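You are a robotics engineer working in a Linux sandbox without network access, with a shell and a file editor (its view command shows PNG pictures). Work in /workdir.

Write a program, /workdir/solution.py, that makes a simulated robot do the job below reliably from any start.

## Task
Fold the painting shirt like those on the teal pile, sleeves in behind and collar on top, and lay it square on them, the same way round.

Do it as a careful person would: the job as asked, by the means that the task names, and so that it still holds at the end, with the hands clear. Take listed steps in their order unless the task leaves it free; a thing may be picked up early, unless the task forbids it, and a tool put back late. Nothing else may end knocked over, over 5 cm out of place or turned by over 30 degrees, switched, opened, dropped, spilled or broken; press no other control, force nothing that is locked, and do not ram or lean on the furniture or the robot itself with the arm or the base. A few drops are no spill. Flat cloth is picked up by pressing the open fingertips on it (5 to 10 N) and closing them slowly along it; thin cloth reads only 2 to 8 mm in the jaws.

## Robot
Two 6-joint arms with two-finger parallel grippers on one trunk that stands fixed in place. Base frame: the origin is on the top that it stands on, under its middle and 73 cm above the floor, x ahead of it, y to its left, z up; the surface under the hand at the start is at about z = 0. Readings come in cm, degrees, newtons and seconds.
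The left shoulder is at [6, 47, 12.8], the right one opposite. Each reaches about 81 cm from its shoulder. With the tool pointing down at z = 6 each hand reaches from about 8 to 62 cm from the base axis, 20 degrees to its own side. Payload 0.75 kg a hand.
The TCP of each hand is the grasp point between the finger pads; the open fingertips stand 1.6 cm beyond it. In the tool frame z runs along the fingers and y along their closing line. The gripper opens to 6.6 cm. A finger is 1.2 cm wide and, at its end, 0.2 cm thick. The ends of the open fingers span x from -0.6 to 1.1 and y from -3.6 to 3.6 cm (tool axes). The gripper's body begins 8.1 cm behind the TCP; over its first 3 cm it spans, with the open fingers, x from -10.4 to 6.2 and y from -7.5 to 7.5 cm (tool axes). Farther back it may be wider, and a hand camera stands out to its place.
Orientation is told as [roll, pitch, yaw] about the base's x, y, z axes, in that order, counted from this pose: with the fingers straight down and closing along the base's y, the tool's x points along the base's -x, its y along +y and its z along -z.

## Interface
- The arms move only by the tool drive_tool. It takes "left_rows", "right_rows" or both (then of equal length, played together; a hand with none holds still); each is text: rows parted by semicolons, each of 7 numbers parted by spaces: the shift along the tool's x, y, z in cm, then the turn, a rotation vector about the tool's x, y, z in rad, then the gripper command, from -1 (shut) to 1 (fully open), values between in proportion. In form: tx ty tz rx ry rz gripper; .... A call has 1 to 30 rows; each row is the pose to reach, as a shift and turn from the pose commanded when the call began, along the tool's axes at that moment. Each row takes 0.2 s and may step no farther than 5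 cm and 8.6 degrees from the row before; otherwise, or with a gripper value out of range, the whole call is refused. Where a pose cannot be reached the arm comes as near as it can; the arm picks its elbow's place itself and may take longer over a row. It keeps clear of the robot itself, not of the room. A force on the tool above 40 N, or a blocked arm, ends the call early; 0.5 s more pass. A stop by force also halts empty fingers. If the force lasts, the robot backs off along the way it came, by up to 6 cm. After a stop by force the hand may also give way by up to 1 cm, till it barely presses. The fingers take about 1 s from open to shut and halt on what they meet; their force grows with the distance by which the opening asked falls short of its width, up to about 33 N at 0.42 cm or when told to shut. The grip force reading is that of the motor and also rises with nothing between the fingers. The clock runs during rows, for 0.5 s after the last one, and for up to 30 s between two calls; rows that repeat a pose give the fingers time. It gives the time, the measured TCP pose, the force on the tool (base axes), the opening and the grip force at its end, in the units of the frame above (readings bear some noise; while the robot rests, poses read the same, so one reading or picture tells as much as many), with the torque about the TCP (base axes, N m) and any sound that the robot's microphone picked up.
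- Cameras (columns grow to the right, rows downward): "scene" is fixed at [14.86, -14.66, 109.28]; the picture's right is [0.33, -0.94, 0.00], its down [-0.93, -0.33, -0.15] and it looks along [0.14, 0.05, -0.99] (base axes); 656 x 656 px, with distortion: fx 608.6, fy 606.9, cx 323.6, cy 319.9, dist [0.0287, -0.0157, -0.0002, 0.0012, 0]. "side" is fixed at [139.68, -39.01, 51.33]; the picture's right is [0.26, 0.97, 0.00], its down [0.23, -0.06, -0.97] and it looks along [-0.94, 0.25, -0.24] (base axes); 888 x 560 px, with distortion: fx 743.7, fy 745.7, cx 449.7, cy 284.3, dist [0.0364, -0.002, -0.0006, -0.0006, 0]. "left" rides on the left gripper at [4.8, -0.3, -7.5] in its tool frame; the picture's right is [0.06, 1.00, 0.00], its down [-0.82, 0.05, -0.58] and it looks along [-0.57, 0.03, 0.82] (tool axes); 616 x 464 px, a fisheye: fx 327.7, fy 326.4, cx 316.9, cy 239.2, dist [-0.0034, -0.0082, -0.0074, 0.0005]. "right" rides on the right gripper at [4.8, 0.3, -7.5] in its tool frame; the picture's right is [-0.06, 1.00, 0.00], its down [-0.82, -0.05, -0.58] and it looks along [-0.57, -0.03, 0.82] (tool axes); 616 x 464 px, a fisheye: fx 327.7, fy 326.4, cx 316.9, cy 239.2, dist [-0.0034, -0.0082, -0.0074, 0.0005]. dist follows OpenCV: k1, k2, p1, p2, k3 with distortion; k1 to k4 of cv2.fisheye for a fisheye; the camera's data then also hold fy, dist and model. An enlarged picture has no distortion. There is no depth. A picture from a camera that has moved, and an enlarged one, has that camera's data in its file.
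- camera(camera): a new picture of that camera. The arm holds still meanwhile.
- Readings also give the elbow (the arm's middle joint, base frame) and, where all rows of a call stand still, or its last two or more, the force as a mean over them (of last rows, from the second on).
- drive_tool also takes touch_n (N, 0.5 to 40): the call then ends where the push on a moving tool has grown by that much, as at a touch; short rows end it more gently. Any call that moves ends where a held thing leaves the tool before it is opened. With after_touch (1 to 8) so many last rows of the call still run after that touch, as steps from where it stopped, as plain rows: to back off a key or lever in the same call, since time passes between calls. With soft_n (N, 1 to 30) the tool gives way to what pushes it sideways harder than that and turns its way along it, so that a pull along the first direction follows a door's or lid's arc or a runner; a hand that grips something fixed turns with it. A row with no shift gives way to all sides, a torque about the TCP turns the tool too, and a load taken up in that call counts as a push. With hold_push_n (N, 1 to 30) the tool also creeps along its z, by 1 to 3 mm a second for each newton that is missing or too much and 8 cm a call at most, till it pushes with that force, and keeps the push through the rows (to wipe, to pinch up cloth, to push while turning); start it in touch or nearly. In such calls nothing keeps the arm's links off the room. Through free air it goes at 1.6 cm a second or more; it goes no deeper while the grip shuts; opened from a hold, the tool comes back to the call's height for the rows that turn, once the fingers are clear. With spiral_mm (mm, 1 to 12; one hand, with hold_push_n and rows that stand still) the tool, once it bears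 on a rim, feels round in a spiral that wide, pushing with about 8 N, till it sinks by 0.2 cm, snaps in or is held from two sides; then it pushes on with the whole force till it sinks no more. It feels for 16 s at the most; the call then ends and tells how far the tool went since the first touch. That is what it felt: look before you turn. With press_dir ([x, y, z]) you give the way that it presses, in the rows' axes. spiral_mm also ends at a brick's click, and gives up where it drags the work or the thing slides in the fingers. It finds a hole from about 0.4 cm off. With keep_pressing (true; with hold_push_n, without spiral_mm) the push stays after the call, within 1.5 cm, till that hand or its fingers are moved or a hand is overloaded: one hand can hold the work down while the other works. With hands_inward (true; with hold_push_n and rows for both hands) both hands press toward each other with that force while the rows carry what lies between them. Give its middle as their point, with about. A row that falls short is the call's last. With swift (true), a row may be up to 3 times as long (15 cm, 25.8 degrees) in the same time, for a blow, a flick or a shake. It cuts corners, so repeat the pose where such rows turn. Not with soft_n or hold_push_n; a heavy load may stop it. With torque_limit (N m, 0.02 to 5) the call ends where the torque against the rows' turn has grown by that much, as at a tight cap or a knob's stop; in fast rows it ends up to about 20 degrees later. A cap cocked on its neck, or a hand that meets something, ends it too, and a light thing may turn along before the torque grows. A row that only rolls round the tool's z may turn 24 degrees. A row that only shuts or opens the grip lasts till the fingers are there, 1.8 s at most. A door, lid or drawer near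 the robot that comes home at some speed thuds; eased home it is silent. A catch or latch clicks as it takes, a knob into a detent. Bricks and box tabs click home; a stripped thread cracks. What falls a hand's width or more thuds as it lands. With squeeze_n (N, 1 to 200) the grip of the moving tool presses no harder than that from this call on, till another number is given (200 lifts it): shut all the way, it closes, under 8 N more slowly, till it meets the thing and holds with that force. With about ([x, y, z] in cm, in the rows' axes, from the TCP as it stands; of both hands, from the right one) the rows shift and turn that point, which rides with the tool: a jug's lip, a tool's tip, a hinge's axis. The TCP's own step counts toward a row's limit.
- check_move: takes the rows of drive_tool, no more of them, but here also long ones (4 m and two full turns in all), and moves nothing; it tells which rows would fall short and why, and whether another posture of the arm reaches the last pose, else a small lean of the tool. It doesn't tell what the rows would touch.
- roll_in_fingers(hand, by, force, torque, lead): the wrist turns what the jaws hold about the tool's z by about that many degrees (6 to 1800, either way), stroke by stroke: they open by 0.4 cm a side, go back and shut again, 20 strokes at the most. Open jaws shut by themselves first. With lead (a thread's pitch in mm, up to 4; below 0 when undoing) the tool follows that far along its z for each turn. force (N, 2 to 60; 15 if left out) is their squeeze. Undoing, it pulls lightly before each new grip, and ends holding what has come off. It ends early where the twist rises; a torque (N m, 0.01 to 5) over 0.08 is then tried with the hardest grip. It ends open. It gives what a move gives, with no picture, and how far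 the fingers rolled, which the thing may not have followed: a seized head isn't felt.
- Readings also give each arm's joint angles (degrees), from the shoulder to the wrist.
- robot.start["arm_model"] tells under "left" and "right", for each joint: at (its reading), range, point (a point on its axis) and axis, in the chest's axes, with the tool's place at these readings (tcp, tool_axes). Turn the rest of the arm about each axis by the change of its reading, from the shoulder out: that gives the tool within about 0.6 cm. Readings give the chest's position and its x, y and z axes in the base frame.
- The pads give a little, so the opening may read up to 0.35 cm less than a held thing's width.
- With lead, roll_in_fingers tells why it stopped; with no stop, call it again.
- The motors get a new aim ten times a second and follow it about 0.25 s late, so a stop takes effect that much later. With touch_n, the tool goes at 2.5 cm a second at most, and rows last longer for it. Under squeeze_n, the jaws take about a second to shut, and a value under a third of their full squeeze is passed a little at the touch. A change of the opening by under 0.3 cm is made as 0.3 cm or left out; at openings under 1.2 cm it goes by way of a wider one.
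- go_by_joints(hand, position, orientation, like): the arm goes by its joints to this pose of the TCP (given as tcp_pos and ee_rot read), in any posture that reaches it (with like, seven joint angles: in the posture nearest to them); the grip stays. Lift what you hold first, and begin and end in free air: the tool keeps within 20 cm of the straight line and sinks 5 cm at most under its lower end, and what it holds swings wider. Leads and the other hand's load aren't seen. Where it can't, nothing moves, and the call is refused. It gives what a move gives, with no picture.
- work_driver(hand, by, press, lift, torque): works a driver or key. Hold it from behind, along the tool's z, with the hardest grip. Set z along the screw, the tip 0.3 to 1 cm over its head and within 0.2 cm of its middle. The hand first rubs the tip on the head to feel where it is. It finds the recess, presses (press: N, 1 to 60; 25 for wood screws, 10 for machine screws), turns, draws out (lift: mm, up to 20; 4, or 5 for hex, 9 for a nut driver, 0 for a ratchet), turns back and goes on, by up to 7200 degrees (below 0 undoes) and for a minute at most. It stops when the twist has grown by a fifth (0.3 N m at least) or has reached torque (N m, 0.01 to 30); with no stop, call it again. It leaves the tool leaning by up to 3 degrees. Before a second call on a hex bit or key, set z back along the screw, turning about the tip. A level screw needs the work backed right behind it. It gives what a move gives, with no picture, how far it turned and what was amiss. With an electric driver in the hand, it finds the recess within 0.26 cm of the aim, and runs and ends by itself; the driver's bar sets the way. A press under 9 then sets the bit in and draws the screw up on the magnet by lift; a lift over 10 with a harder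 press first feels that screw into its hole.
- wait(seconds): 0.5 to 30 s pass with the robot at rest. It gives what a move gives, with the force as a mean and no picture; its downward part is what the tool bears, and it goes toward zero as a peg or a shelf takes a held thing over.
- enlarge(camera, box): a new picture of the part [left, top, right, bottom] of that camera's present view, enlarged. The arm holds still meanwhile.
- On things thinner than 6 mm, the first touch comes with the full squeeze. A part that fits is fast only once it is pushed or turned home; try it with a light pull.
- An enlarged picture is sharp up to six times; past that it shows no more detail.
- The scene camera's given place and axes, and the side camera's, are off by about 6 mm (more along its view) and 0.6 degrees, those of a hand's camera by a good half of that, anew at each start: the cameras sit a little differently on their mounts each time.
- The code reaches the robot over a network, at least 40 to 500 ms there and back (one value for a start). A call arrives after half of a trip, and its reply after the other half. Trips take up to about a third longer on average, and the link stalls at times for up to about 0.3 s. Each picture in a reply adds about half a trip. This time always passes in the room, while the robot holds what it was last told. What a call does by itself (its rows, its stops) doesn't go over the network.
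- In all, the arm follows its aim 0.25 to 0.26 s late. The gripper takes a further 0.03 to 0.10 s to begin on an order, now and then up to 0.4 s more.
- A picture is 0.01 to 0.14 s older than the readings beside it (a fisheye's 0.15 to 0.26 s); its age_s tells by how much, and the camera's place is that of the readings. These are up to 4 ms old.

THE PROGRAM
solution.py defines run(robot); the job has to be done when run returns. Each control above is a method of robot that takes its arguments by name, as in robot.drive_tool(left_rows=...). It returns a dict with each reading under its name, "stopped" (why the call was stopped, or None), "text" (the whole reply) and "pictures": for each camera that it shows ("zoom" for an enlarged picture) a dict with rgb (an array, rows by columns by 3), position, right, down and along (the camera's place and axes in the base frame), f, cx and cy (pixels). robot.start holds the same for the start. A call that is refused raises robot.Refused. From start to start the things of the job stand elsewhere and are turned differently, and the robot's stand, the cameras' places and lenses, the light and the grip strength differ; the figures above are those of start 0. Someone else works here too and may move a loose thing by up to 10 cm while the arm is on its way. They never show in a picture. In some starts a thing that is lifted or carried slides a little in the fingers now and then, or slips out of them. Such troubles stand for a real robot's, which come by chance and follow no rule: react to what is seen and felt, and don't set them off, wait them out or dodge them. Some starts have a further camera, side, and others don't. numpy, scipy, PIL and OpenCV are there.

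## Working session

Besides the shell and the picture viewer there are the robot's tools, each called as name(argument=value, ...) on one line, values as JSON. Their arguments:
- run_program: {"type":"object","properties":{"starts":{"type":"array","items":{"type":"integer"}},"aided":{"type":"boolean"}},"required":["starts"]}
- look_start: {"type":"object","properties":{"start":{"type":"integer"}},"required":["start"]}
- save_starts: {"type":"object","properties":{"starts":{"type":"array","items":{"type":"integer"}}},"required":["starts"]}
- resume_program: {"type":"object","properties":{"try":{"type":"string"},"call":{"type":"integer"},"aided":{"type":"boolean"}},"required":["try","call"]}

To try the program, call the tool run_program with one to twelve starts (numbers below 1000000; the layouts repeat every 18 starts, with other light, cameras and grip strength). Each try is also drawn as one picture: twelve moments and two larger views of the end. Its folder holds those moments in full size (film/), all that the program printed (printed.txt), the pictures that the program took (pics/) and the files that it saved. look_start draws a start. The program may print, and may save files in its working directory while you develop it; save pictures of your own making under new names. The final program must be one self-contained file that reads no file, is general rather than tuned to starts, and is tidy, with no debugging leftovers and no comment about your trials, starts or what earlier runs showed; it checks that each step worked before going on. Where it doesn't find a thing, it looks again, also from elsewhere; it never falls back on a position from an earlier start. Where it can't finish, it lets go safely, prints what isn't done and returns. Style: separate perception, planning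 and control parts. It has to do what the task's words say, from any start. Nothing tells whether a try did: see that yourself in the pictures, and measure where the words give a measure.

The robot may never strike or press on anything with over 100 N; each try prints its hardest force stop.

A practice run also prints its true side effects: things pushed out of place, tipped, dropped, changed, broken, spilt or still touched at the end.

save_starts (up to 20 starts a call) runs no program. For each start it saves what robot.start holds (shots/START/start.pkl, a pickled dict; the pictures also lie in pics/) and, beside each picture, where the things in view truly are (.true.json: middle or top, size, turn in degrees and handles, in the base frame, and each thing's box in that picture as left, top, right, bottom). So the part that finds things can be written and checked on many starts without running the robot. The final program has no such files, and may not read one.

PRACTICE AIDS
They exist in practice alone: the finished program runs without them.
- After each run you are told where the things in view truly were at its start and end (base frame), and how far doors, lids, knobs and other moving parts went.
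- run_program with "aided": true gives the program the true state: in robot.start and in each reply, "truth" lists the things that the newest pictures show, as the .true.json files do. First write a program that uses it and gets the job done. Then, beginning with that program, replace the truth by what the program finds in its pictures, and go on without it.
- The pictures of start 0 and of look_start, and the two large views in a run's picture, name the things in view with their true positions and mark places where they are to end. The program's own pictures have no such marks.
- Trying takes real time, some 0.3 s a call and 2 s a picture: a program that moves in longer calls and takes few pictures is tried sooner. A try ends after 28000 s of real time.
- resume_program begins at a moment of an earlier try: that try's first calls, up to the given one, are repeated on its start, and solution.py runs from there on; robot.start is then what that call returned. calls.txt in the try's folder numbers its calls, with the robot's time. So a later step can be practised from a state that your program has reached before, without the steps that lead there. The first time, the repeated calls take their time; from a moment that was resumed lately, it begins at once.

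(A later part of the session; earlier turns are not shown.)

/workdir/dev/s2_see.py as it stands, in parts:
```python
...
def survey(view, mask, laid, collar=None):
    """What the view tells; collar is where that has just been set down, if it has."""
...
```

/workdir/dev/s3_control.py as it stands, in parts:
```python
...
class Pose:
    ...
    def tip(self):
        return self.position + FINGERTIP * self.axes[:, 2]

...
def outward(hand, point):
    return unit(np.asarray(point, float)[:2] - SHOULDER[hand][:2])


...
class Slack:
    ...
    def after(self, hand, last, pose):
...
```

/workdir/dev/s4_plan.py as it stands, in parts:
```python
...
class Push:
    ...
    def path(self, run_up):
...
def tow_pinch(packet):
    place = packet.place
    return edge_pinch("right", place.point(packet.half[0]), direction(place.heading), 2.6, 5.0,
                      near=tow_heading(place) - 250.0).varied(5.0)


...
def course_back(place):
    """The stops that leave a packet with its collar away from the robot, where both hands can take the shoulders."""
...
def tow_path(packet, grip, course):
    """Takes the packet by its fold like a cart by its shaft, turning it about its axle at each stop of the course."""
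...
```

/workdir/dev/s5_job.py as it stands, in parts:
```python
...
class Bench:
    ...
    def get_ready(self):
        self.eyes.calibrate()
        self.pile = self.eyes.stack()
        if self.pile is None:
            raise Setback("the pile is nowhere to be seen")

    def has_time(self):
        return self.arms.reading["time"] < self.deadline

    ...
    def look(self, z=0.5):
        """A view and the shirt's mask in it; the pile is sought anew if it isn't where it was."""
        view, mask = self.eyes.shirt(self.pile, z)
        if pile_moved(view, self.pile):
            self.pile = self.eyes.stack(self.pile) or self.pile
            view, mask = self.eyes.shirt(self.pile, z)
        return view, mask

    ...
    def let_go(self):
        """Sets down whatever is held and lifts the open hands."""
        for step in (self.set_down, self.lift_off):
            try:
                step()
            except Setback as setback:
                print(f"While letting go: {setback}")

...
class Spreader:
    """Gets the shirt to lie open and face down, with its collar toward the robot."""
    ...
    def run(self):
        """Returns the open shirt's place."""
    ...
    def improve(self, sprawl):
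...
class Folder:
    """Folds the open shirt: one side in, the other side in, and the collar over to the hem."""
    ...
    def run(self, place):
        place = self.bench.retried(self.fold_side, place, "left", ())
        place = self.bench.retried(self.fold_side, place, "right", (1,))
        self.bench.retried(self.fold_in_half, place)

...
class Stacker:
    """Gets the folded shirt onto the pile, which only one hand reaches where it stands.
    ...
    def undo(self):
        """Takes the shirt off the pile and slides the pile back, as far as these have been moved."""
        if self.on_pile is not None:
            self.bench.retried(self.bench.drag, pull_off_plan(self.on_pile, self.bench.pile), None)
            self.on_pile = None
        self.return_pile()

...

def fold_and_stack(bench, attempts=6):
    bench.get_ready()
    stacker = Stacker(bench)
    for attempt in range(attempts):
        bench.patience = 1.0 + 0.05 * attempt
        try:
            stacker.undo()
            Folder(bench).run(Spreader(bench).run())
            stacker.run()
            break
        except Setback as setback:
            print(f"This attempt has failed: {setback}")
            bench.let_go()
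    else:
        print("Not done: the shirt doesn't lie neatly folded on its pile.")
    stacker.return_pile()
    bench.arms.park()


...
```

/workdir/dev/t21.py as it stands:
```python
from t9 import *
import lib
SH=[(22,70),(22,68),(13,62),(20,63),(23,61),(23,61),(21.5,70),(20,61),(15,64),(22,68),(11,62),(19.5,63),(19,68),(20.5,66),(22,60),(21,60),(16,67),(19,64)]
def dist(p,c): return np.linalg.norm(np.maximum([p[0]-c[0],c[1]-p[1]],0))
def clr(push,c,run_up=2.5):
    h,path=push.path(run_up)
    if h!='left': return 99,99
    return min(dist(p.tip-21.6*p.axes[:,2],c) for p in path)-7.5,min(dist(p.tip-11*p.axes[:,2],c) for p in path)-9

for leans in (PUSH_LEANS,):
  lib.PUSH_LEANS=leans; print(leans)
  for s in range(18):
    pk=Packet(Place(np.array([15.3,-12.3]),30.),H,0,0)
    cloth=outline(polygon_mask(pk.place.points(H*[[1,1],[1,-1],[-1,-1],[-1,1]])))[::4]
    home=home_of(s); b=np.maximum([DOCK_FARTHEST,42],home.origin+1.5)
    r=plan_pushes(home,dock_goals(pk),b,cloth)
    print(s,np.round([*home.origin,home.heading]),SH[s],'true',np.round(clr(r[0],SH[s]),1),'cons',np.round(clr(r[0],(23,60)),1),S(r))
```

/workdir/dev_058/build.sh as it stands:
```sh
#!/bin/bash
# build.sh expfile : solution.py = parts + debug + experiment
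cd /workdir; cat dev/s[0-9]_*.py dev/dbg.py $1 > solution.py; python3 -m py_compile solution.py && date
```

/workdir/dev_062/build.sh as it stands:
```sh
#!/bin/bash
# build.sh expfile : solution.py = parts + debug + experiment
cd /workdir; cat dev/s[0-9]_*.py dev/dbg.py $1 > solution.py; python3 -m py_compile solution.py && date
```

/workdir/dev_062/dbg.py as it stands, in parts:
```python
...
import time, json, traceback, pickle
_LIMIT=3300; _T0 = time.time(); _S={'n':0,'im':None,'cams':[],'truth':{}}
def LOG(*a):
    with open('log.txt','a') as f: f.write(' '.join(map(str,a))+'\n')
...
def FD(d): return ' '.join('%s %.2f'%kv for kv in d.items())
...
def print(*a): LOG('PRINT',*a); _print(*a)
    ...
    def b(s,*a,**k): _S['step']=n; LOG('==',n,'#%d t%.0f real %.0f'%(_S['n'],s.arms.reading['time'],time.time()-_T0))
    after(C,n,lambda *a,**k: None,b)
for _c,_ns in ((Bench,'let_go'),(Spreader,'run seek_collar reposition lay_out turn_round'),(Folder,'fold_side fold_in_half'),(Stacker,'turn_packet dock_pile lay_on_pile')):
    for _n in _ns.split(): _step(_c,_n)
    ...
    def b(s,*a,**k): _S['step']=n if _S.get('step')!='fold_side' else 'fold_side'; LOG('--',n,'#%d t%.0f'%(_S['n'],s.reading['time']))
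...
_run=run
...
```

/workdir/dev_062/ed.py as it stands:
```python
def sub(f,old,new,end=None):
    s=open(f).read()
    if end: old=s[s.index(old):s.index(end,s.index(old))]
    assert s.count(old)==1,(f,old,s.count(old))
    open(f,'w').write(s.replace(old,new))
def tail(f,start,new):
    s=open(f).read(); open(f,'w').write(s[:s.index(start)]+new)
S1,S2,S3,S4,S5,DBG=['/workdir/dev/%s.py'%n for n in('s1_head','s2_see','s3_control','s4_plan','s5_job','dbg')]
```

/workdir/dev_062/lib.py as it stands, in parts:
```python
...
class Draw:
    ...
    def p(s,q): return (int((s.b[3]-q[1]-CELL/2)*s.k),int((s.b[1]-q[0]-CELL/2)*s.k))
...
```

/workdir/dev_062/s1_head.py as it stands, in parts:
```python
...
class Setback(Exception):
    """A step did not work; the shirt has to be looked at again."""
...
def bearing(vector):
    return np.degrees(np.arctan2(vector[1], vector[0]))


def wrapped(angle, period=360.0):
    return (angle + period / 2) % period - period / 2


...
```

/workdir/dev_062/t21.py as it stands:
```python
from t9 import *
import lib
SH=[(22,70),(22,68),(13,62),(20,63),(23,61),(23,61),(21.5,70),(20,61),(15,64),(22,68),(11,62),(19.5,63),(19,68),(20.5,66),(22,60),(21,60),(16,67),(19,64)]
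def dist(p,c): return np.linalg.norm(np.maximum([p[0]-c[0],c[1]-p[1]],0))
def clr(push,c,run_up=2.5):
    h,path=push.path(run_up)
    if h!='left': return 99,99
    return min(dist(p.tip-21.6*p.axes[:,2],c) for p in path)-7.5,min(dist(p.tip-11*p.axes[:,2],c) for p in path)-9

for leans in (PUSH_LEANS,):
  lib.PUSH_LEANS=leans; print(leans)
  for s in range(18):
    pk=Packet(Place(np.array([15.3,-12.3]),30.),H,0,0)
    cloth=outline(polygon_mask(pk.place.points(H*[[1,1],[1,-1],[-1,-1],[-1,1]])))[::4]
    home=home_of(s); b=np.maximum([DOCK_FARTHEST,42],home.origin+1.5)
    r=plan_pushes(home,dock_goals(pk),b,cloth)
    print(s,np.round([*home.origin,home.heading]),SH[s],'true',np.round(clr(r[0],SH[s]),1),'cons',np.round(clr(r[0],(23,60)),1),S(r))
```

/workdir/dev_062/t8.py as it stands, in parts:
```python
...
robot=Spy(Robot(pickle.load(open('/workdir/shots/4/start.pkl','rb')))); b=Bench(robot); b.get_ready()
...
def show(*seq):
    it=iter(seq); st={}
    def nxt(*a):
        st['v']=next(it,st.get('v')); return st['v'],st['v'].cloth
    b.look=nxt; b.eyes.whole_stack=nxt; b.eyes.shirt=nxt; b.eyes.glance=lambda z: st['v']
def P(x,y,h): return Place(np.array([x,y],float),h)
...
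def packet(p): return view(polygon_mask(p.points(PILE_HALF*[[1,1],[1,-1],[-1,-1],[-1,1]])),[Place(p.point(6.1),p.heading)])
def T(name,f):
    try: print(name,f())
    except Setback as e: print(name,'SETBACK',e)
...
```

```bash
cd /workdir/dev && cat > /tmp/e2.py <<'EOF'
import sys; sys.path.insert(0,'/workdir/dev')
from ed import *
sub(S5,"def fold_and_stack(bench, attempts=6):",'''def fold_and_stack(bench):
    bench.get_ready()
    stacker = Stacker(bench)
    while bench.has_time():
        try:
            stacker.undo()
            Folder(bench).run(Spreader(bench).run())
            stacker.run()
            break
        except Setback as setback:
            print(f"This attempt has failed: {setback}")
            bench.let_go()
            bench.patience = min(bench.patience + 0.05, 1.25)
''',end="    else:\n        print(\"Not done: the shirt")
sub(DBG,"_LIMIT=3300","_LIMIT=3500")
sub(DBG,"for _c,_ns in ((Bench,'let_go'),","for _c,_ns in ((Bench,'let_go tow'),")
EOF
python3 /tmp/e2.py
cat > exp.py <<'EOF'
def experiment(robot):
    after(Bench,'check',lambda *a: None,lambda s,f,w: LOG('CHECK',w,FD(f)))
    if int(abs(robot.start['pictures']['scene']['position'][0])*100)%4==0:
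        dock=Stacker.dock_pile
        def once(s,*a):
            Stacker.dock_pile=dock; raise Setback('forced')
        Stacker.dock_pile=once
    _run(robot)
EOF
cat >> t8.py <<'EOF'
for pk in (P(14.5,-13,28),P(17,-16,40),P(13,-11,15),P(24,-20,-60),P(30,-5,100)):
    show(packet(pk)); sv=survey(*b.look(),False); T('towback',lambda:sp.improve(sv)); print(b.arms.aim['right'].tip.round(1),b.arms.aim['right'].yaw)
    g=tow_pinch(sv.packet).pose; path,_=tow_path(sv.packet,g,course_back(sv.packet.place)); print([ (int(np.linalg.norm(p.lean)),int(wrapped(p.yaw-bearing(outward('right',p.tip))))) for p in path[::3]])
EOF
cd .. && dev/build.sh dev/exp.py && N=150 python3 dev/smoke.py | tail -3; python3 dev/t8.py; cd dev; cat t9.py | head -50
```

```text
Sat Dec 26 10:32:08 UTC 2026
PRINT EXC KeyboardInterrupt()
END #182 real 4
EXC KeyboardInterrupt()
spread Place(origin=array([5.93205337, 0.01247734]), heading=np.float64(-0.014017618239421381))
repos None
turn None
lay None
smooth True
smooth True
smooth True
smooth False
seek None
seek None
seek None
repos None
side Place(origin=array([ 5.67540482, -8.91333686]), heading=np.float64(-0.13922534686196286))
side Place(origin=array([5.8, 0. ]), heading=4.0)
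half None
towed
dock None
Place(origin=array([38.88289188,  2.74562904]), heading=np.float64(28.02965027086919))
climb None
undo SETBACK there is no way to slide the pile
Place(origin=array([38.88289188,  2.74562904]), heading=np.float64(28.02965027086919)) Place(origin=array([30.6961899 , 37.96205157]), heading=np.float64(-1.0925040826237762))
towback None
[15.3 -0.7 10.8] -84.41349359462768
[(0, 53), (27, 66), (14, 43), (0, 18), (0, -11), (0, -47), (0, -90), (0, -133), (4, -163)]
towback None
[15.4 -0.7 10.8] -84.50197229440707
[(0, 67), (30, 74), (19, 51), (1, 27), (0, 0), (0, -33), (0, -74), (0, -119), (2, -158)]
towback None
[15.5 -0.7 10.8] -84.53934572165991
[(0, 39), (24, 60), (9, 37), (0, 12), (0, -16), (0, -52), (0, -94), (0, -135), (3, -163)]
towback None
[15.1 -0.6 10.8] -80.87124642208477
[(0, -5), (0, -28), (4, -77), (8, -132), (0, -138), (3, -163)]
towback None
[15.2 -0.5 10.8] -84.2133456744479
[(5, 122), (10, 109), (29, 109), (17, 130), (1, -163), (5, -163)]
from lib import *
import json,sys
H=np.array([11.,9.3])
def S(r): return r and ' | '.join('%s w%d s%d l%.0f t%.0f c%.1f'%(p.pusher()[0][0]+str(int(p.pusher()[1])),wrapped(p.way-p.slant),p.slant,p.length,p.turn,p.contact) for p in r)+str(np.round([*r[-1].place().origin,r[-1].place().heading]))
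def home_of(s):
    T=sum([json.load(open(f'/workdir/shots/{s}/pics/000_{c}.true.json'))['things'] for c in ('scene','side','left') if os.path.exists(f'/workdir/shots/{s}/pics/000_{c}.true.json')],[])
    t=[t for t in T if 'folded' in t['name']][0]; return Place(np.array(t['centre'][:2]),wrapped(t['yaw']-90))
import os
def sim(pile,goals,arrived,b,cloth,rng):
    out=[]
    for k in range(10):
        if arrived(pile): return pile,out
        t=time.time(); r=plan_pushes(pile,goals,b,cloth)
        if r is None: return None,out+['NONE from '+str(np.round([*pile.origin,pile.heading]))]
        p=r[0].first_part(); out.append('%s w%d l%.0f t%.0f%s'%(p.pusher()[0][0]+str(int(p.pusher()[1])),wrapped(p.way-p.slant),p.length,p.turn,' (%.0fs)'%(time.time()-t) if time.time()-t>1.5 else ''))
        q=Push(p.start,p.way-0.65*p.slant+rng.normal(0,3),p.length-rng.uniform(0,2),p.turn+rng.normal(0,3.5)).place(); pile=q
    return None,out
if __name__=='__main__':
  for s in range(18):
    rng=np.random.default_rng(s+int(sys.argv[1])); hd=30+rng.uniform(-7,7); pk=Packet(Place(np.array([15.3,-12.3])+rng.uniform(-1,1,2)*[1,2],hd),H,0,0)
    cloth=outline(polygon_mask(pk.place.points(H*[[1,1],[1,-1],[-1,-1],[-1,1]])))[::4]
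    home=home_of(s); b=np.maximum([DOCK_FARTHEST,42],home.origin+1.5)
    d,o=sim(home,dock_goals(pk),lambda p:docked(p,pk),b,cloth,rng); o2=''
    if d is not None: e,o2=sim(Place(d.point(0.8),d.heading),goals_near(home),lambda p: np.all(np.less(p.differs(home),(3.0,15.0))),b,(),rng)
    print(s,np.round([*home.origin,home.heading]),' | '.join(o),d and np.round([*d.origin,d.heading]),'<<>>',' | '.join(o2))
```

```bash
cd /workdir/dev && sed -i 's/rng.uniform(0,2)/rng.uniform(-1,1)/' t9.py && python3 t9.py 0 && python3 t21.py 2>&1 | tail -20
```

```text
0 [34. 48. 14.] l15 w-90 l14 t-24 | l15 w-90 l15 t16 | l15 w-90 l20 t24 [39.  2. 28.] <<>> r20 w90 l20 t-35 | l15 w90 l26 t32 | l15 w-180 l2 t-6
1 [31. 48. -8.] l15 w-90 l27 t22 | l15 w-90 l20 t15 [39.  2. 31.] <<>> r15 w90 l16 t-20 | r30 w90 l3 t0 | l15 w90 l29 t-20
2 [ 31.  43. -12.] l15 w-90 l21 t20 | l15 w-90 l16 t30 [36.  7. 42.] <<>> r15 w90 l10 t-32 | l15 w90 l26 t-15
3 [39. 35. -6.] l15 w-90 l15 t11 | l15 w-90 l19 t16 | r15 w90 l10 t-19 | r25 w90 l4 t13 | l15 w-90 l12 t17 [39.  2. 23.] <<>> r15 w90 l16 t-30 | l15 w90 l16 t0
4 [31. 38. -2.] l15 w-90 l16 t15 | l15 w-90 l20 t19 | r15 w90 l9 t-5 | l15 w-90 l4 t13 [37.  7. 35.] <<>> r20 w90 l12 t-22 | l15 w90 l12 t-22 | l15 w90 l10 t12
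5 [ 28.  35. -10.] l15 w-90 l28 t51 [37.  8. 42.] <<>> r15 w90 l3 t-9 (22s) | r30 w90 l10 t-13 | l15 w90 l14 t-28
6 [41. 52.  9.] l15 w-90 l27 t-32 | l15 w-90 l25 t45 [41.  1. 28.] <<>> r30 w90 l24 t-43 | l15 w90 l27 t28
7 [32. 36. -8.] l15 w-90 l13 t14 | l15 w-90 l12 t36 | l15 w-90 l9 t-9 [40.  3. 29.] <<>> r35 w90 l18 t-11 | l15 w90 l16 t-26
8 [38. 41.  4.] l15 w-90 l21 t-13 | l15 w-90 l19 t37 [40.  2. 31.] <<>> r15 w90 l16 t-40 | l15 w90 l22 t13
9 [ 39.  51. -24.] l15 w-90 l28 t32 | l15 w-90 l22 t21 [41.  4. 26.] <<>> r35 w90 l16 t-10 | l15 w90 l4 t-14 | l15 w90 l28 t-34
10 [32. 46.  2.] l15 w-90 l22 t12 | l15 w-90 l22 t7 [43.  4. 23.] <<>> r35 w90 l20 t-23 (17s) | l15 w90 l20 t35 | l15 w-180 l3 t2 | l15 w90 l7 t-22
11 [32. 39. 20.] l15 w-90 l4 t-19 | l15 w-90 l13 t10 | l15 w-90 l19 t13 [39.  2. 24.] <<>> r20 w90 l20 t-23 | l15 w90 l17 t20
12 [ 34.  43. -25.] l15 w-90 l27 t49 | l15 w-90 l17 t7 [40.  0. 26.] <<>> r35 w90 l27 t-16 | l15 w90 l17 t-37
13 [30. 40. -8.] l15 w-90 l19 t19 | l15 w-90 l14 t24 [39.  8. 35.] <<>> r20 w90 l12 t-29 (17s) | l15 w90 l10 t19 | l15 w90 l9 t-34
14 [35. 39. 14.] l15 w-90 l20 t-23 | l15 w-90 l16 t40 [38.  5. 38.] <<>> r15 w90 l16 t-50 | l15 w90 l18 t28
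15 [ 34.  38. -22.] l15 w-90 l15 t24 | l15 w-90 l21 t37 [37.  4. 32.] <<>> r15 w90 l15 t-18 | l15 w90 l9 t-32 | l15 w90 l14 t-11
16 [31. 41.  4.] l15 w-90 l21 t12 | l15 w-90 l20 t10 [41.  2. 19.] <<>> r30 w90 l20 t-12 (2s) | l15 w90 l12 t29 | l15 w90 l10 t-31
17 [36. 46. -1.] l15 w-90 l26 t13 | l15 w-90 l17 t14 [41.  4. 26.] <<>> r25 w90 l16 t-20 | l15 w90 l26 t-10
(15.0, 20.0, 25.0, 30.0, 35.0)
0 [34. 48. 14.] (22, 70) true [3.  3.7] cons [0.8 0.3] l15 w-90 s0 l15 t-27 c2.3 | l15 w-90 s0 l30 t43 c-1.9[39.  4. 30.]
1 [31. 48. -8.] (22, 68) true [2.2 1.7] cons [-0.4 -0.9] l15 w-90 s0 l46 t38 c-1.1[39.  4. 30.]
2 [ 31.  43. -12.] (13, 62) true [12.  10.9] cons [1.8 0.7] l15 w-90 s2 l41 t42 c-1.3[39.  4. 30.]
3 [39. 35. -6.] (20, 63) true [16.2 16.1] cons [12.2 12. ] l15 w-90 s0 l15 t-9 c0.8 | l15 w-90 s0 l17 t45 c-3.5[39.  4. 30.]
4 [31. 38. -2.] (23, 61) true [0.9 1.4] cons [0.3 0.7] l15 w-90 s-1 l36 t32 c-1.2[39.  4. 30.]
5 [ 28.  35. -10.] (23, 61) true [2.6 3.5] cons [1.8 2.6] l15 w-90 s0 l27 t49 c-2.3 | l15 w-90 s0 l7 t-9 c1.7[39.  4. 30.]
6 [41. 52.  9.] (21.5, 70) true [10.1  9.6] cons [8.6 7.8] l15 w-90 s0 l27 t-32 c1.5 | l15 w-90 s0 l23 t53 c-3.1[39.  4. 30.]
7 [32. 36. -8.] (20, 61) true [7.3 7.4] cons [4.2 4.4] l15 w-90 s0 l33 t38 c-1.5[39.  4. 30.]
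8 [38. 41.  4.] (15, 64) true [16.1 15.9] cons [7.5 7.1] l15 w-90 s0 l16 t-20 c1.5 | l15 w-90 s-1 l21 t46 c-2.8[39.  4. 30.]
9 [ 39.  51. -24.] (22, 68) true [11.6 11.3] cons [7.7 6.6] l15 w-90 s0 l51 t50 c-1.3[40.  2. 26.]
10 [32. 46.  2.] (11, 62) true [12. 11.] cons [-0.  -1.1] l15 w-90 s-3 l45 t24 c-0.7[41.  2. 26.]
11 [32. 39. 20.] (19.5, 63) true [4.8 5.6] cons [0.4 1.1] l15 w-90 s0 l6 t-25 c5.4 | l15 w-90 s-1 l31 t35 c-1.5[39.  4. 30.]
12 [ 34.  43. -25.] (19, 68) true [14.  12.8] cons [6.  5.8] l15 w-90 s4 l41 t55 c-1.7[39.  4. 30.]
13 [30. 40. -8.] (20.5, 66) true [5.7 6.1] cons [0.7 0.3] l15 w-90 s1 l38 t38 c-1.3[39.  4. 30.]
14 [35. 39. 14.] (22, 60) true [3.2 3.7] cons [2.2 2.8] l15 w-90 s0 l14 t-24 c2.3 | l15 w-90 s0 l22 t40 c-2.3[39.  4. 30.]
15 [ 34.  38. -22.] (21, 60) true [10.1  9.2] cons [8.5 7.4] l15 w-90 s3 l36 t52 c-1.9[39.  4. 30.]
16 [31. 41.  4.] (16, 67) true [7.8 8.5] cons [-1.7 -1.4] l15 w-90 s-2 l40 t22 c-0.7[40.  2. 26.]
17 [36. 46. -1.] (19, 64) true [8.  7.2] cons [3.9 2.8] l15 w-90 s-4 l44 t24 c-0.7[41.  2. 23.]
```

```bash
cd /workdir
rm -rf dev_063; cp -r dev dev_063
```

```text
(no output)
```

run_program(starts=[50,51,52,53,54,55,56,57,58,59,60,61], aided=true)

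```text
start 50: the program ran to its end; ended at 621 s after 338 calls; force stops 0; side effects: none; picture: runs/063_start50/film.png
truly, at the start (base frame, cm): teal painting shirt middle [30.6, 12.6, 3.2], its own corners (two of the hem, then the upper outer ends) [[22.9, 14.4, 0.1], [30.1, 13.1, 0.1], [32.7, 1.8, 0.1], [27.5, 21.5, 0.1]], the middle of its top edge [38.1, 8.1, 0.5], 21% lying open; folded teal shirt middle [34.8, 39.1, 3.1], turned 104.0 degrees; folded teal shirt middle [33.8, 37.8, 1.0], turned 101.0 degrees
truly, at the end (base frame, cm): teal painting shirt middle [36.7, 38.9, 5.4], its own corners (two of the hem, then the upper outer ends) [[27.3, 35.3, 4.9], [26.5, 42.1, 5.0], [33.3, 35.6, 4.6], [39.4, 37.1, 5.1]], the middle of its top edge [26.0, 37.7, 4.9], 28% lying open; folded teal shirt middle [36.3, 38.7, 3.1], turned 100.0 degrees; folded teal shirt middle [35.5, 37.6, 1.0], turned 100.0 degrees; scented lotus leaflet middle [9.3, 84.8, 8.3], turned 90.0 degrees

start 51: the program ran to its end; ended at 416 s after 245 calls; force stops 0; side effects: none; picture: runs/063_start51/film.png
truly, at the start (base frame, cm): teal painting shirt middle [32.7, 15.9, 3.2], its own corners (two of the hem, then the upper outer ends) [[24.8, 16.4, 0.1], [32.1, 16.3, 0.1], [36.4, 5.5, 0.1], [28.2, 24.2, 0.1]], the middle of its top edge [40.8, 12.6, 0.5], 21% lying open; folded teal shirt middle [34.2, 38.3, 3.1], turned 68.0 degrees; folded teal shirt middle [33.3, 37.8, 1.0], turned 65.0 degrees
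truly, at the end (base frame, cm): teal painting shirt middle [34.1, 37.2, 5.4], its own corners (two of the hem, then the upper outer ends) [[25.7, 35.2, 4.8], [27.7, 45.0, 4.9], [31.6, 41.5, 4.7], [33.7, 38.5, 6.0]], the middle of its top edge [23.9, 40.4, 4.3], 27% lying open; folded teal shirt middle [34.7, 37.8, 3.1], turned 70.0 degrees; folded teal shirt middle [33.7, 38.0, 1.0], turned 70.0 degrees; scented lotus leaflet middle [9.3, 84.8, 8.3], turned 90.0 degrees

start 52: the program ran to its end; ended at 396 s after 236 calls; force stops 0; side effects: none; picture: runs/063_start52/film.png
truly, at the start (base frame, cm): teal painting shirt middle [16.4, 21.5, 3.2], its own corners (two of the hem, then the upper outer ends) [[8.6, 20.2, 0.1], [15.7, 21.8, 0.1], [22.3, 12.1, 0.1], [10.2, 28.6, 0.1]], the middle of its top edge [25.0, 20.0, 0.5], 21% lying open; folded teal shirt middle [31.2, 40.7, 3.1], turned 94.0 degrees; folded teal shirt middle [30.0, 40.1, 1.0], turned 91.0 degrees
truly, at the end (base frame, cm): teal painting shirt middle [31.2, 40.3, 5.4], its own corners (two of the hem, then the upper outer ends) [[23.5, 34.4, 5.1], [23.1, 40.2, 5.3], [26.3, 42.8, 5.1], [31.0, 38.3, 4.8]], the middle of its top edge [20.7, 37.2, 4.4], 29% lying open; folded teal shirt middle [31.4, 40.1, 3.1], turned 106.0 degrees; folded teal shirt middle [30.0, 38.5, 1.0], turned 105.0 degrees

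start 53: the program ran to its end; ended at 458 s after 265 calls; force stops 0; side effects: none; picture: runs/063_start53/film.png
truly, at the start (base frame, cm): teal painting shirt middle [24.3, 17.4, 3.2], its own corners (two of the hem, then the upper outer ends) [[16.4, 16.9, 0.1], [23.6, 17.8, 0.1], [29.3, 7.6, 0.1], [18.7, 25.1, 0.1]], the middle of its top edge [32.7, 15.3, 0.5], 20% lying open; folded teal shirt middle [35.6, 45.5, 3.1], turned 89.0 degrees; folded teal shirt middle [34.6, 45.3, 1.0], turned 86.0 degrees
truly, at the end (base frame, cm): teal painting shirt middle [34.4, 44.0, 5.4], its own corners (two of the hem, then the upper outer ends) [[26.5, 36.1, 5.9], [25.8, 48.7, 4.9], [32.5, 49.9, 5.2], [31.7, 39.9, 4.6]], the middle of its top edge [23.3, 43.2, 4.8], 28% lying open; folded teal shirt middle [35.2, 43.9, 3.1], turned 95.0 degrees; folded teal shirt middle [33.8, 42.8, 1.0], turned 95.0 degrees; scented lotus leaflet middle [9.3, 84.8, 8.3], turned 90.0 degrees

start 54: the program ran to its end; ended at 399 s after 237 calls; force stops 0; side effects: none; picture: runs/063_start54/film.png
truly, at the start (base frame, cm): teal painting shirt middle [31.2, 23.9, 3.2], its own corners (two of the hem, then the upper outer ends) [[23.6, 21.7, 0.1], [30.5, 24.1, 0.1], [38.2, 15.3, 0.1], [24.2, 30.2, 0.1]], the middle of its top edge [39.9, 23.5, 0.5], 20% lying open; folded teal shirt middle [34.0, 47.7, 3.1], turned 104.0 degrees; folded teal shirt middle [33.0, 46.5, 1.0], turned 101.0 degrees
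truly, at the end (base frame, cm): teal painting shirt middle [34.2, 46.5, 5.5], its own corners (two of the hem, then the upper outer ends) [[28.0, 42.0, 5.5], [31.1, 51.2, 5.6], [28.4, 50.3, 5.2], [30.9, 46.6, 4.7]], the middle of its top edge [23.9, 43.8, 4.3], 29% lying open; folded teal shirt middle [34.5, 46.2, 3.1], turned 103.0 degrees; folded teal shirt middle [33.4, 45.4, 1.0], turned 102.0 degrees

start 55: the program ran to its end; ended at 1294 s after 590 calls; force stops 0; side effects: smock is still touched; picture: runs/063_start55/film.png
truly, at the start (base frame, cm): teal painting shirt middle [30.0, 26.1, 3.2], its own corners (two of the hem, then the upper outer ends) [[22.1, 25.6, 0.1], [29.3, 26.5, 0.1], [35.0, 16.3, 0.1], [24.4, 33.8, 0.1]], the middle of its top edge [38.4, 23.9, 0.5], 20% lying open; folded teal shirt middle [30.8, 48.1, 3.1], turned 82.0 degrees; folded teal shirt middle [29.8, 48.5, 1.0], turned 79.0 degrees
truly, at the end (base frame, cm): teal painting shirt middle [26.0, -7.9, 0.4], its own corners (two of the hem, then the upper outer ends) [[49.0, 7.1, 1.2], [44.5, -21.4, 0.2], [15.3, -23.3, 0.1], [15.6, 14.9, 0.1]], the middle of its top edge [6.4, -8.2, 0.2], 94% lying open; folded teal shirt middle [31.7, 47.2, 1.0], turned 78.0 degrees; folded teal shirt middle [32.7, 47.6, 3.1], turned 80.0 degrees
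Once more: stopped in row 4 (left hand): the held thing left the tool; the commanded pose is now the measured one
This attempt has failed: the pile doesn't go where it is pushed
Spreading anew: the left hand can't reach [ 8.8 -7.6  0. ]
Spreading anew: the left hand can't reach [ 8.8 -7.7  0. ]
EXC KeyboardInterrupt()

start 56: the program ran to its end; ended at 420 s after 245 calls; force stops 0; side effects: smock pile tipped; smock pile was pushed out of place; smock pile was pushed out of place; picture: runs/063_start56/film.png
truly, at the start (base frame, cm): teal painting shirt middle [16.0, 6.2, 3.2], its own corners (two of the hem, then the upper outer ends) [[8.3, 4.5, 0.1], [15.3, 6.4, 0.1], [22.5, -2.8, 0.1], [9.4, 12.9, 0.1]], the middle of its top edge [24.7, 5.3, 0.5], 20% lying open; folded teal shirt middle [31.0, 43.1, 3.1], turned 78.0 degrees; folded teal shirt middle [30.0, 43.3, 1.0], turned 75.0 degrees
truly, at the end (base frame, cm): teal painting shirt middle [29.8, 42.9, 7.0], its own corners (two of the hem, then the upper outer ends) [[20.4, 39.5, 8.5], [21.7, 47.9, 4.8], [25.2, 45.8, 5.7], [29.0, 45.1, 6.7]], the middle of its top edge [18.5, 43.2, 6.2], 26% lying open; folded teal shirt middle [29.3, 40.7, 5.7], turned 86.0 degrees; folded teal shirt middle [26.9, 40.7, 3.7], turned 94.0 degrees

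start 57: the program ran to its end; ended at 388 s after 246 calls; force stops 0; side effects: none; picture: runs/063_start57/film.png
truly, at the start (base frame, cm): teal painting shirt middle [25.5, 18.0, 3.2], its own corners (two of the hem, then the upper outer ends) [[17.6, 19.1, 0.1], [24.9, 18.4, 0.1], [28.4, 7.3, 0.1], [21.6, 26.6, 0.1]], the middle of its top edge [33.2, 14.1, 0.5], 21% lying open; folded teal shirt middle [39.3, 34.9, 3.1], turned 84.0 degrees; folded teal shirt middle [38.3, 35.2, 1.0], turned 81.0 degrees
truly, at the end (base frame, cm): teal painting shirt middle [37.5, 33.7, 5.4], its own corners (two of the hem, then the upper outer ends) [[28.1, 28.6, 4.7], [29.3, 39.9, 5.6], [33.0, 38.1, 5.2], [37.0, 32.1, 5.3]], the middle of its top edge [26.5, 33.2, 3.5], 28% lying open; folded teal shirt middle [38.8, 33.7, 3.1], turned 92.0 degrees; folded teal shirt middle [37.3, 33.2, 1.0], turned 91.0 degrees

start 58: the program ran to its end; ended at 739 s after 405 calls; force stops 0; side effects: none; picture: runs/063_start58/film.png
truly, at the start (base frame, cm): teal painting shirt middle [21.5, 17.4, 3.2], its own corners (two of the hem, then the upper outer ends) [[13.6, 17.7, 0.1], [20.9, 17.8, 0.1], [25.4, 7.1, 0.1], [16.8, 25.6, 0.1]], the middle of its top edge [29.6, 14.3, 0.5], 20% lying open; folded teal shirt middle [31.0, 38.4, 3.1], turned 88.0 degrees; folded teal shirt middle [30.0, 38.3, 1.0], turned 85.0 degrees
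truly, at the end (base frame, cm): teal painting shirt middle [32.5, 38.6, 5.3], its own corners (two of the hem, then the upper outer ends) [[23.0, 35.4, 5.1], [26.0, 45.9, 4.9], [28.4, 37.3, 4.6], [33.2, 37.5, 6.2]], the middle of its top edge [21.8, 37.9, 4.3], 29% lying open; folded teal shirt middle [31.9, 37.8, 3.1], turned 89.0 degrees; folded teal shirt middle [30.4, 37.8, 1.0], turned 88.0 degrees; scented lotus leaflet middle [9.3, 84.8, 8.3], turned 90.0 degrees
This attempt has failed: forced

start 59: the program ran to its end; ended at 1035 s after 491 calls; force stops 0; side effects: smock pile was pushed out of place; picture: runs/063_start59/film.png
truly, at the start (base frame, cm): teal painting shirt middle [32.0, 9.0, 3.2], its own corners (two of the hem, then the upper outer ends) [[24.1, 8.9, 0.1], [31.4, 9.4, 0.1], [36.6, -1.0, 0.1], [26.8, 16.9, 0.1]], the middle of its top edge [40.3, 6.4, 0.5], 20% lying open; folded teal shirt middle [28.5, 34.7, 3.1], turned 80.0 degrees; folded teal shirt middle [27.5, 35.0, 1.0], turned 77.0 degrees
truly, at the end (base frame, cm): teal painting shirt middle [17.1, -13.6, 1.2], its own corners (two of the hem, then the upper outer ends) [[10.4, -19.0, 0.6], [7.0, -14.9, 1.0], [13.3, -12.0, 0.7], [16.3, -15.3, 0.5]], the middle of its top edge [7.7, -19.2, 0.2], 27% lying open
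This attempt has failed: forced
This attempt has failed: there is no way to slide the pile
This attempt has failed: there is no way to slide the pile
This attempt has failed: there is no way to slide the pile
This attempt has failed: there is no way to slide the pile
This attempt has failed: there is no way to slide the pile
This attempt has failed: there is no way to slide the pile
This attempt has failed: there is no way to slide the pile
This attempt has failed: there is no way to slide the pile
This attempt has failed: there is no way to slide the pile
This attempt has failed: there is no way to slide the pile
This attempt has failed: there is no way to slide the pile
This attempt has failed: there is no way to slide the pile
This attempt has failed: there is no way to slide the pile
This attempt has failed: there is no way to slide the pile
This attempt has failed: there is no way to slide the pile
This attempt has failed: there is no way to slide the pile
This attempt has failed: there is no way to slide the pile
EXC KeyboardInterrupt()

start 60: the program ran to its end; ended at 505 s after 291 calls; force stops 0; side effects: none; picture: runs/063_start60/film.png
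truly, at the start (base frame, cm): teal painting shirt middle [27.3, 27.1, 3.2], its own corners (two of the hem, then the upper outer ends) [[19.9, 29.9, 0.1], [26.9, 27.7, 0.1], [27.9, 16.1, 0.1], [25.4, 36.4, 0.1]], the middle of its top edge [34.1, 21.7, 0.5], 20% lying open; folded teal shirt middle [41.0, 52.1, 3.1], turned 99.0 degrees; folded teal shirt middle [39.9, 51.0, 1.0], turned 96.0 degrees
truly, at the end (base frame, cm): teal painting shirt middle [38.9, 52.8, 5.2], its own corners (two of the hem, then the upper outer ends) [[30.7, 45.7, 5.2], [29.3, 55.9, 5.8], [36.2, 51.3, 5.2], [35.5, 55.1, 5.3]], the middle of its top edge [27.9, 52.3, 4.3], 31% lying open; folded teal shirt middle [39.3, 52.5, 3.1], turned 95.0 degrees; folded teal shirt middle [37.6, 51.8, 1.0], turned 92.0 degrees

start 61: the program ran to its end; ended at 414 s after 245 calls; force stops 0; side effects: none; picture: runs/063_start61/film.png
truly, at the start (base frame, cm): teal painting shirt middle [34.7, 10.2, 3.2], its own corners (two of the hem, then the upper outer ends) [[27.2, 13.0, 0.1], [34.2, 10.8, 0.1], [35.2, -0.8, 0.1], [32.8, 19.5, 0.1]], the middle of its top edge [41.4, 4.8, 0.5], 20% lying open; folded teal shirt middle [32.5, 35.8, 3.1], turned 82.0 degrees; folded teal shirt middle [31.5, 36.2, 1.0], turned 79.0 degrees
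truly, at the end (base frame, cm): teal painting shirt middle [31.3, 35.2, 5.3], its own corners (two of the hem, then the upper outer ends) [[20.6, 32.9, 5.5], [20.7, 40.0, 5.1], [30.0, 40.0, 5.2], [30.2, 31.9, 5.1]], the middle of its top edge [21.3, 35.3, 4.8], 27% lying open; folded teal shirt middle [31.8, 35.8, 3.1], turned 85.0 degrees; folded teal shirt middle [30.4, 35.5, 1.0], turned 87.0 degrees
```

```bash
cd /workdir; python3 dev/lays.py 063 | cut -c1-700; python3 dev/t23.py 063; grep -h "^ONPILE\|^FINAL" runs/063*/log.txt | cut -c1-220
```

```text
063 50 D L(7.5,17) [7.8 0.9 3.5 1.8 0.0] S [1.9 0.5 2.1 3.0 0.0] L(17,17) [0.1 0.7 1.2 1.9 0.0] L(17,17) [0.5 0.8 1.4 2.3 0.0] L(17,16.5) [0.0 0.8 0.2 0.2 0.0] F S F S H T K P R OK END #338 real 2243
063 51 D L(7.5,17) [13.6 0.9 2.2 0.7 0.2] S [7.2 0.6 1.6 3.9 0.0] L(17,17) [0.0 0.5 0.2 0.2 0.0] F S F S H T K P R OK END #245 real 1829
063 52 D L(17,17) [2.7 0.5 2.5 1.9 0.0] L(17,17) [0.9 1.2 0.4 0.5 0.0] S [0.0 0.6 0.4 0.5 0.0] F F S H T K P R OK END #236 real 1746
063 53 D L(7.5,17) [8.3 0.9 2.9 1.8 0.0] L(15.5,14.5) [2.7 0.6 3.8 3.0 0.0] L(17,17) [0.3 0.4 0.5 0.1 0.0] F S F S H T K P R OK END #265 real 1971
063 54 D L(15.5,17) [0.3 0.5 0.3 0.3 0.0] F S F S H T K P R OK END #237 real 1798
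063 55 D L(15,17) [1.1 0.9 2.2 3.9 0.0] L(16.5,17) [0.2 0.9 0.9 2.5 0.0] L(16.5,17) [0.1 0.7 2.2 0.4 0.0] S [0.1 0.6 2.1 0.6 0.0] L(17,17) [0.0 0.7 0.3 0.2 0.0] F S F S <stopped in row 4 (left hand): the held thing left the tool; > X F H T K <the pile doesn't go where it is pushed> X R L(8.5,8.5) [15.9 1.3 3.4 2.0 0.0] S [14.2 1.2 2.9 2.6 0.0] S [12.9 1.1 3.0 2.2 0.0] B [2.8 0.8 3.4 4.7 0.0] <the left hand can't reach [ 8.8 -7.6  0. ]> X [2.8 0.8 3.4 4.6 0.0] <the left hand can't reach [ 8.8 -7.7  0. ]> X [3.0 0.8 3.4 4.7 0.0] M [3.8 0.9 2.4 5.0 0.0] L(17,12) [2.4 1.0 1.1 2.3 0.0] S [2.3 0.9 1.4 3.0 0.0] B [8.5 0.1 2.8 0.2 0.6] L(17,17) [1.6 0.8 2.4 1.5 0.0] L(17,17) [2.9 0.7 0.4 1.2 0.0] L(
063 56 D L(7.5,17) [7.9 1.0 0.8 0.4 0.0] S [1.9 0.5 0.7 0.9 0.0] L(17,17) [0.2 0.6 0.4 0.6 0.0] F S F S H T K P R OK END #245 real 1966
063 57 D L(7.5,17) [8.0 0.4 1.4 2.5 0.0] L(17,17) [0.3 0.8 0.3 0.7 0.0] F S F S H T K P R OK END #246 real 1704
063 58 D L(7.5,17) [13.9 1.0 2.4 1.9 0.2] L(17,13.5) [0.2 0.8 0.5 0.6 0.0] F S F S H T <forced> X L(8.5,8.5) [6.8 1.0 2.2 2.3 0.0] S [3.2 1.0 1.4 1.2 0.0] B [5.7 0.5 4.6 2.4 0.0] L(17,17) [0.0 0.6 0.5 0.6 0.0] F S F S H T K P R OK END #405 real 2939
063 59 D L(13.5,17) [4.5 0.9 2.1 1.0 0.0] L(17,17) [0.0 0.8 1.0 0.4 0.0] S [0.1 0.9 0.9 1.2 0.0] L(17,17) [0.0 0.6 0.3 0.0 0.0] F S F S H T <forced> X L(8.5,8.5) [14.4 1.3 2.1 1.6 0.0] L(10,11.5) [2.2 1.0 2.4 0.7 0.0] L(12.5,16) [1.3 0.9 1.1 0.5 0.0] L(14.5,17) [0.7 1.1 3.4 0.6 0.0] S [0.7 1.1 3.8 0.5 0.0] B [0.9 0.8 2.5 1.1 0.0] L(16.5,17) [0.1 0.7 0.2 0.0 0.0] F S F S H T K <there is no way to slide the pile> X R <there is no way to slide the pile> X R <there is no way to slide the pile> X R <there is no way to slide the pile> X R <there is no way to slide the pile> X R <there is no way to slide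 the pile> X R <there is no way to slide the pile> X R <there is no way to slide the pile> X R <
063 60 D L(12.5,17) [4.3 0.8 2.3 1.3 0.0] L(17,17) [3.2 0.6 0.3 0.1 0.0] L(17,16) [0.1 0.4 0.2 0.2 0.0] F S F S H T K P R OK END #291 real 2047
063 61 D L(7.5,17) [9.1 1.0 1.8 1.5 0.0] L(17,13.5) [1.4 0.5 0.7 0.4 0.0] L(17,17) [0.0 0.5 0.3 0.9 0.0] F S F S H T K P R OK END #245 real 1995
063 50 l15 w-90 l15 t-27: -0.6 -1.1 r-6 | l15 w-90 l20 t52: 0.4 -1.9 r-6 | r15 w90 l8 t0: -0.2 -0.4 r-1 | l15 w-90 l7 t7: 0.3 -0.7 r-7 | r15 w90 l6 t0: -0.0 -0.3 r-1 | l15 w-90 l6 t8: 0.5 -0.6 r-7 | r15 w90 l6 t0: -0.1 -0.2 r-2 | l15 w-90 l5 t8: 0.5 -0.5 r-6 | || | r15 w90 l16 t-40: 0.9 -0.3 r-3 | l15 w90 l19 t32: 0.1 -0.3 r-6   SHIFT mid 0.2 neck 0.3
063 51 l15 long | l15 w-90 l12 t36: 0.2 -0.0 r-1 | l15 w-90 l8 t-3: 0.1 -0.3 r-1 | || | r35 w90 l26 t-31: -1.0 0.8 r-1 | l15 w90 l12 t-20: -0.2 0.7 r2   SHIFT mid 0.2 neck 0.3
063 52 l15 long | l15 w-90 l20 t9: -0.4 1.2 r0 | || | r35 w90 l14 t-8: -1.2 -0.3 r1 | r30 w90 l8 t-14: 0.8 1.2 r2 | l15 w90 l20 t1: 0.3 1.6 r5   SHIFT mid 1.0 neck 1.3
063 53 l15 long | l15 w-90 l9 t-27: 0.6 0.4 r4 | l15 w-90 l10 t32: 0.2 0.1 r3 | || | r15 w90 l18 t-32: -0.3 -0.6 r1 | r35 w90 l3 t4: -0.5 0.5 r0 | l15 w90 l25 t-2: -0.8 1.1 r7   SHIFT mid 0.2 neck 0.1
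063 54 l15 w-90 l15 t-27: 0.5 -1.2 r-4 | l15 w-90 l28 t47: 0.6 -3.5 r-4 | r20 w90 l21 t-50: -1.3 -0.9 r-2 | l15 w-90 l15 t63: 1.4 -1.0 r-5 | || | r25 w90 l21 t-50: -0.3 0.1 r-4 | l15 w90 l23 t36: -0.5 0.2 r-2   SHIFT mid 0.1 neck 0.0
063 55 l15 long | l15 w-90 l20 t23: 0.6 -2.3 r-5 | r15 w90 l12 t-22: 0.1 -0.3 r1 | l15 w-90 l9 t30: 1.5 -1.6 r-7 | r15 w90 l10 t-19: -0.1 -0.3 r1 | l15 w-90 l9 t25: 1.4 -1.4 r-6 | r15 w90 l10 t-13: -0.1 0.0 r1 | l15 w-90 l9 t18: 1.2 -1.5 r-6 | r15 w90 l10 t-13: -0.0 -0.1 r1 | l15 w-90 l9 t18: 1.0 -1.6 r-6 | r15 w90 l12 t-14: -0.2 0.1 r1 | l15 w-90 l11 t19: 0.8 -2.1 r-6 | r15 w90 l15 t-18: 0.0 0.0 r1 | l15 w-90 l14 t23: 0.9 -2.3 r-5 | || | r35 w90 l28 t-34: -0.4 -1.1 r-5 | l15 w90 l17 t2: -0.4 -1.0 r-1
063 56 l15 long | l15 w-90 l20 t13: -0.2 -0.9 r2 | || | r15 w90 l18 t-11: -1.1 -0.1 r-1 | r30 w90 l3 t0: -0.3 0.6 r1 | l15 w90 l24 t-29: -0.5 1.8 r7   SHIFT mid 2.4 neck 4.1
063 57 l15 long | l15 w-90 l8 t-14: 0.6 0.3 r6 | l15 w-90 l11 t12: 0.2 0.1 r4 | || | r20 w90 l24 t-14: -0.8 0.1 r2 | r35 w90 l6 t-7: -0.7 0.7 r2 | l15 w90 l11 t-3: -0.5 1.5 r8   SHIFT mid 0.4 neck 0.4
063 58 l15 long | l15 w-90 l10 t38: 1.0 -1.0 r-3 | l15 w-90 l8 t-8: 0.6 -0.4 r-2 | || | r35 w90 l24 t-14: 0.2 1.1 r-1 | l15 w90 l14 t-8: -0.1 0.6 r0   SHIFT mid 0.8 neck 0.7
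063 59 l15 w-90 l26 t46: 0.8 -2.3 r-2 | l15 w-90 l4 t19: 1.2 -0.8 r-3 | l15 w-90 l3 t11: 1.2 -0.3 r-2 | || | || | || | || | || | || | || | || | || | || | || | || | || | || | || | || | ||
063 60 l15 w-90 l26 t-31: -0.4 -2.5 r-4 | l15 w-90 l26 t55: -0.4 -3.2 r-4 | r30 w90 l27 t-16: -1.2 0.3 r-1 | l15 w-90 l3 t0: 0.0 -0.4 r-4 | l15 w-90 l12 t36: 0.2 -0.8 r-3 | l15 w-90 l4 t11: 0.3 -0.1 r-4 | || | r20 w90 l16 t-69: 0.8 1.0 r2 | l15 w90 l31 t24: 0.3 1.4 r2   SHIFT mid 0.1 neck 0.4
063 61 l15 long | l15 w-90 l23 t10: -0.6 -1.0 r1 | || | r30 w90 l26 t-15: -0.5 1.1 r-1 | l15 w90 l12 t-14: -0.2 1.3 r4   SHIFT mid 0.2 neck 0.7
ONPILE [0.7,0.1,-3.9] REL mid[0.4,-0.1] hem[[-9.3,-2.2],[-9.0,4.7]] cuffs[[-3.5,-2.8],[2.7,-2.4]] neck[-10.2,0.5] top7.8 ['[35.1,5.0,27.0]', '[35.9,4.5,27.0]']
FINAL REL mid[0.4,0.1] hem[[-9.5,-1.8],[-9.1,5.1]] cuffs[[-3.5,-2.5],[2.8,-2.1]] neck[-10.3,0.8] top7.8 [37.2,38.9,8.6] home [35.2,39.2,14.6]
ONPILE [0.7,-1.0,3.7] REL mid[-0.3,-1.0] hem[[-7.6,-5.8],[-8.9,4.3]] cuffs[[-4.2,2.3],[-1.1,0.2]] neck[-10.8,-1.6] top7.7 ['[37.8,4.4,30.0]', '[38.9,4.2,31.0]']
FINAL REL mid[-0.4,-0.8] hem[[-7.6,-5.5],[-9.0,4.4]] cuffs[[-4.2,2.4],[-1.2,0.3]] neck[-11.0,-1.3] top7.7 [34.2,37.1,-19.0] home [33.5,37.6,-21.0]
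ONPILE [0.1,-0.6,3.0] REL mid[-0.2,-0.8] hem[[-9.2,-4.4],[-8.0,1.4]] cuffs[[-4.2,3.0],[-0.9,-2.7]] neck[-11.0,-1.1] top7.6 ['[41.3,3.9,28.0]', '[42.7,3.9,28.0]']
FINAL REL mid[-0.1,0.2] hem[[-9.2,-3.3],[-8.0,2.4]] cuffs[[-4.2,4.0],[-0.9,-1.6]] neck[-11.1,0.2] top7.6 [31.2,40.0,17.1] home [31.1,40.3,5.1]
ONPILE [-0.1,-0.4,1.8] REL mid[-0.7,0.0] hem[[-9.2,-7.3],[-8.8,5.6]] cuffs[[-2.1,6.2],[-3.8,-3.8]] neck[-11.7,0.2] top7.6 ['[39.2,2.3,28.0]', '[40.4,2.2,29.0]']
FINAL REL mid[-0.8,0.2] hem[[-9.3,-7.0],[-8.9,5.6]] cuffs[[-2.2,6.2],[-3.8,-3.7]] neck[-11.9,0.3] top7.5 [35.4,42.8,6.8] home [35.9,44.1,-0.2]
ONPILE [-0.1,0.3,-2.4] REL mid[-0.1,0.3] hem[[-7.2,-2.7],[-2.2,5.6]] cuffs[[-5.0,5.4],[-3.5,1.2]] neck[-10.7,-0.0] top7.6 ['[35.7,6.2,32.0]', '[36.6,6.0,32.0]']
FINAL REL mid[-0.2,0.4] hem[[-7.3,-2.6],[-2.2,5.6]] cuffs[[-5.0,5.4],[-3.4,1.2]] neck[-10.9,0.0] top7.6 [34.9,45.8,12.8] home [34.4,46.6,14.8]
ONPILE [0.7,-0.5,0.9] REL mid[0.5,-0.4] hem[[-8.8,-4.7],[-7.9,4.7]] cuffs[[-4.5,2.8],[-0.7,1.7]] neck[-10.7,-1.0] top8.4 ['[36.9,2.5,27.0]', '[38.3,2.3,28.0]']
FINAL REL mid[3.0,2.0] hem[[-6.6,-0.7],[-4.7,7.5]] cuffs[[-1.3,5.2],[2.4,4.2]] neck[-8.2,3.1] top12.8 [29.5,41.8,-4.2] home [30.9,42.4,-11.2]
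ONPILE [-0.7,-0.4,-0.5] REL mid[-1.2,-0.4] hem[[-10.7,-5.4],[-9.3,6.4]] cuffs[[-5.6,4.5],[-1.8,-2.2]] neck[-12.3,-0.5] top7.8 ['[40.0,-3.4,15.0]', '[41.2,-3.1,15.0]']
FINAL REL mid[-1.3,0.0] hem[[-10.9,-4.7],[-9.3,6.5]] cuffs[[-5.6,4.6],[-1.9,-1.5]] neck[-12.3,-0.1] top7.7 [38.7,33.2,2.3] home [39.6,34.1,-5.7]
ONPILE [0.7,0.3,-3.4] REL mid[0.7,0.0] hem[[-8.8,-3.3],[-5.9,7.4]] cuffs[[-3.5,-1.2],[1.2,-1.0]] neck[-10.0,-0.8] top7.6 ['[38.1,3.0,25.0]', '[39.6,2.8,25.0]']
FINAL REL mid[0.6,0.8] hem[[-8.9,-2.6],[-6.0,8.0]] cuffs[[-3.5,-0.6],[1.3,-0.3]] neck[-10.1,-0.1] top7.7 [31.5,37.9,-1.0] home [31.6,38.5,-8.0]
ONPILE [-0.6,-0.2,1.8] REL mid[-0.4,0.2] hem[[-9.1,-6.2],[-9.6,4.0]] cuffs[[-3.2,-1.1],[-3.6,2.9]] neck[-11.3,0.4] top7.4 ['[35.1,7.6,45.0]', '[35.9,7.6,45.0]']
FINAL REL mid[-0.4,0.3] hem[[-9.2,-6.0],[-9.7,4.3]] cuffs[[-3.2,-0.9],[-3.6,2.9]] neck[-11.4,0.8] top7.6 [39.7,52.1,4.5] home [41.6,51.3,9.5]
ONPILE [0.2,-0.6,5.3] REL mid[-0.3,-0.8] hem[[-10.7,-4.7],[-11.4,3.0]] cuffs[[-2.3,3.9],[-1.2,-4.6]] neck[-10.2,-2.1] top7.3 ['[37.5,1.1,20.0]', '[38.8,1.2,20.0]']
FINAL REL mid[-0.4,-0.6] hem[[-10.9,-3.9],[-11.4,3.2]] cuffs[[-2.2,4.0],[-1.3,-4.0]] neck[-10.4,-1.4] top7.3 [31.7,35.5,-2.8] home [32.5,36.0,-6.8]
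```

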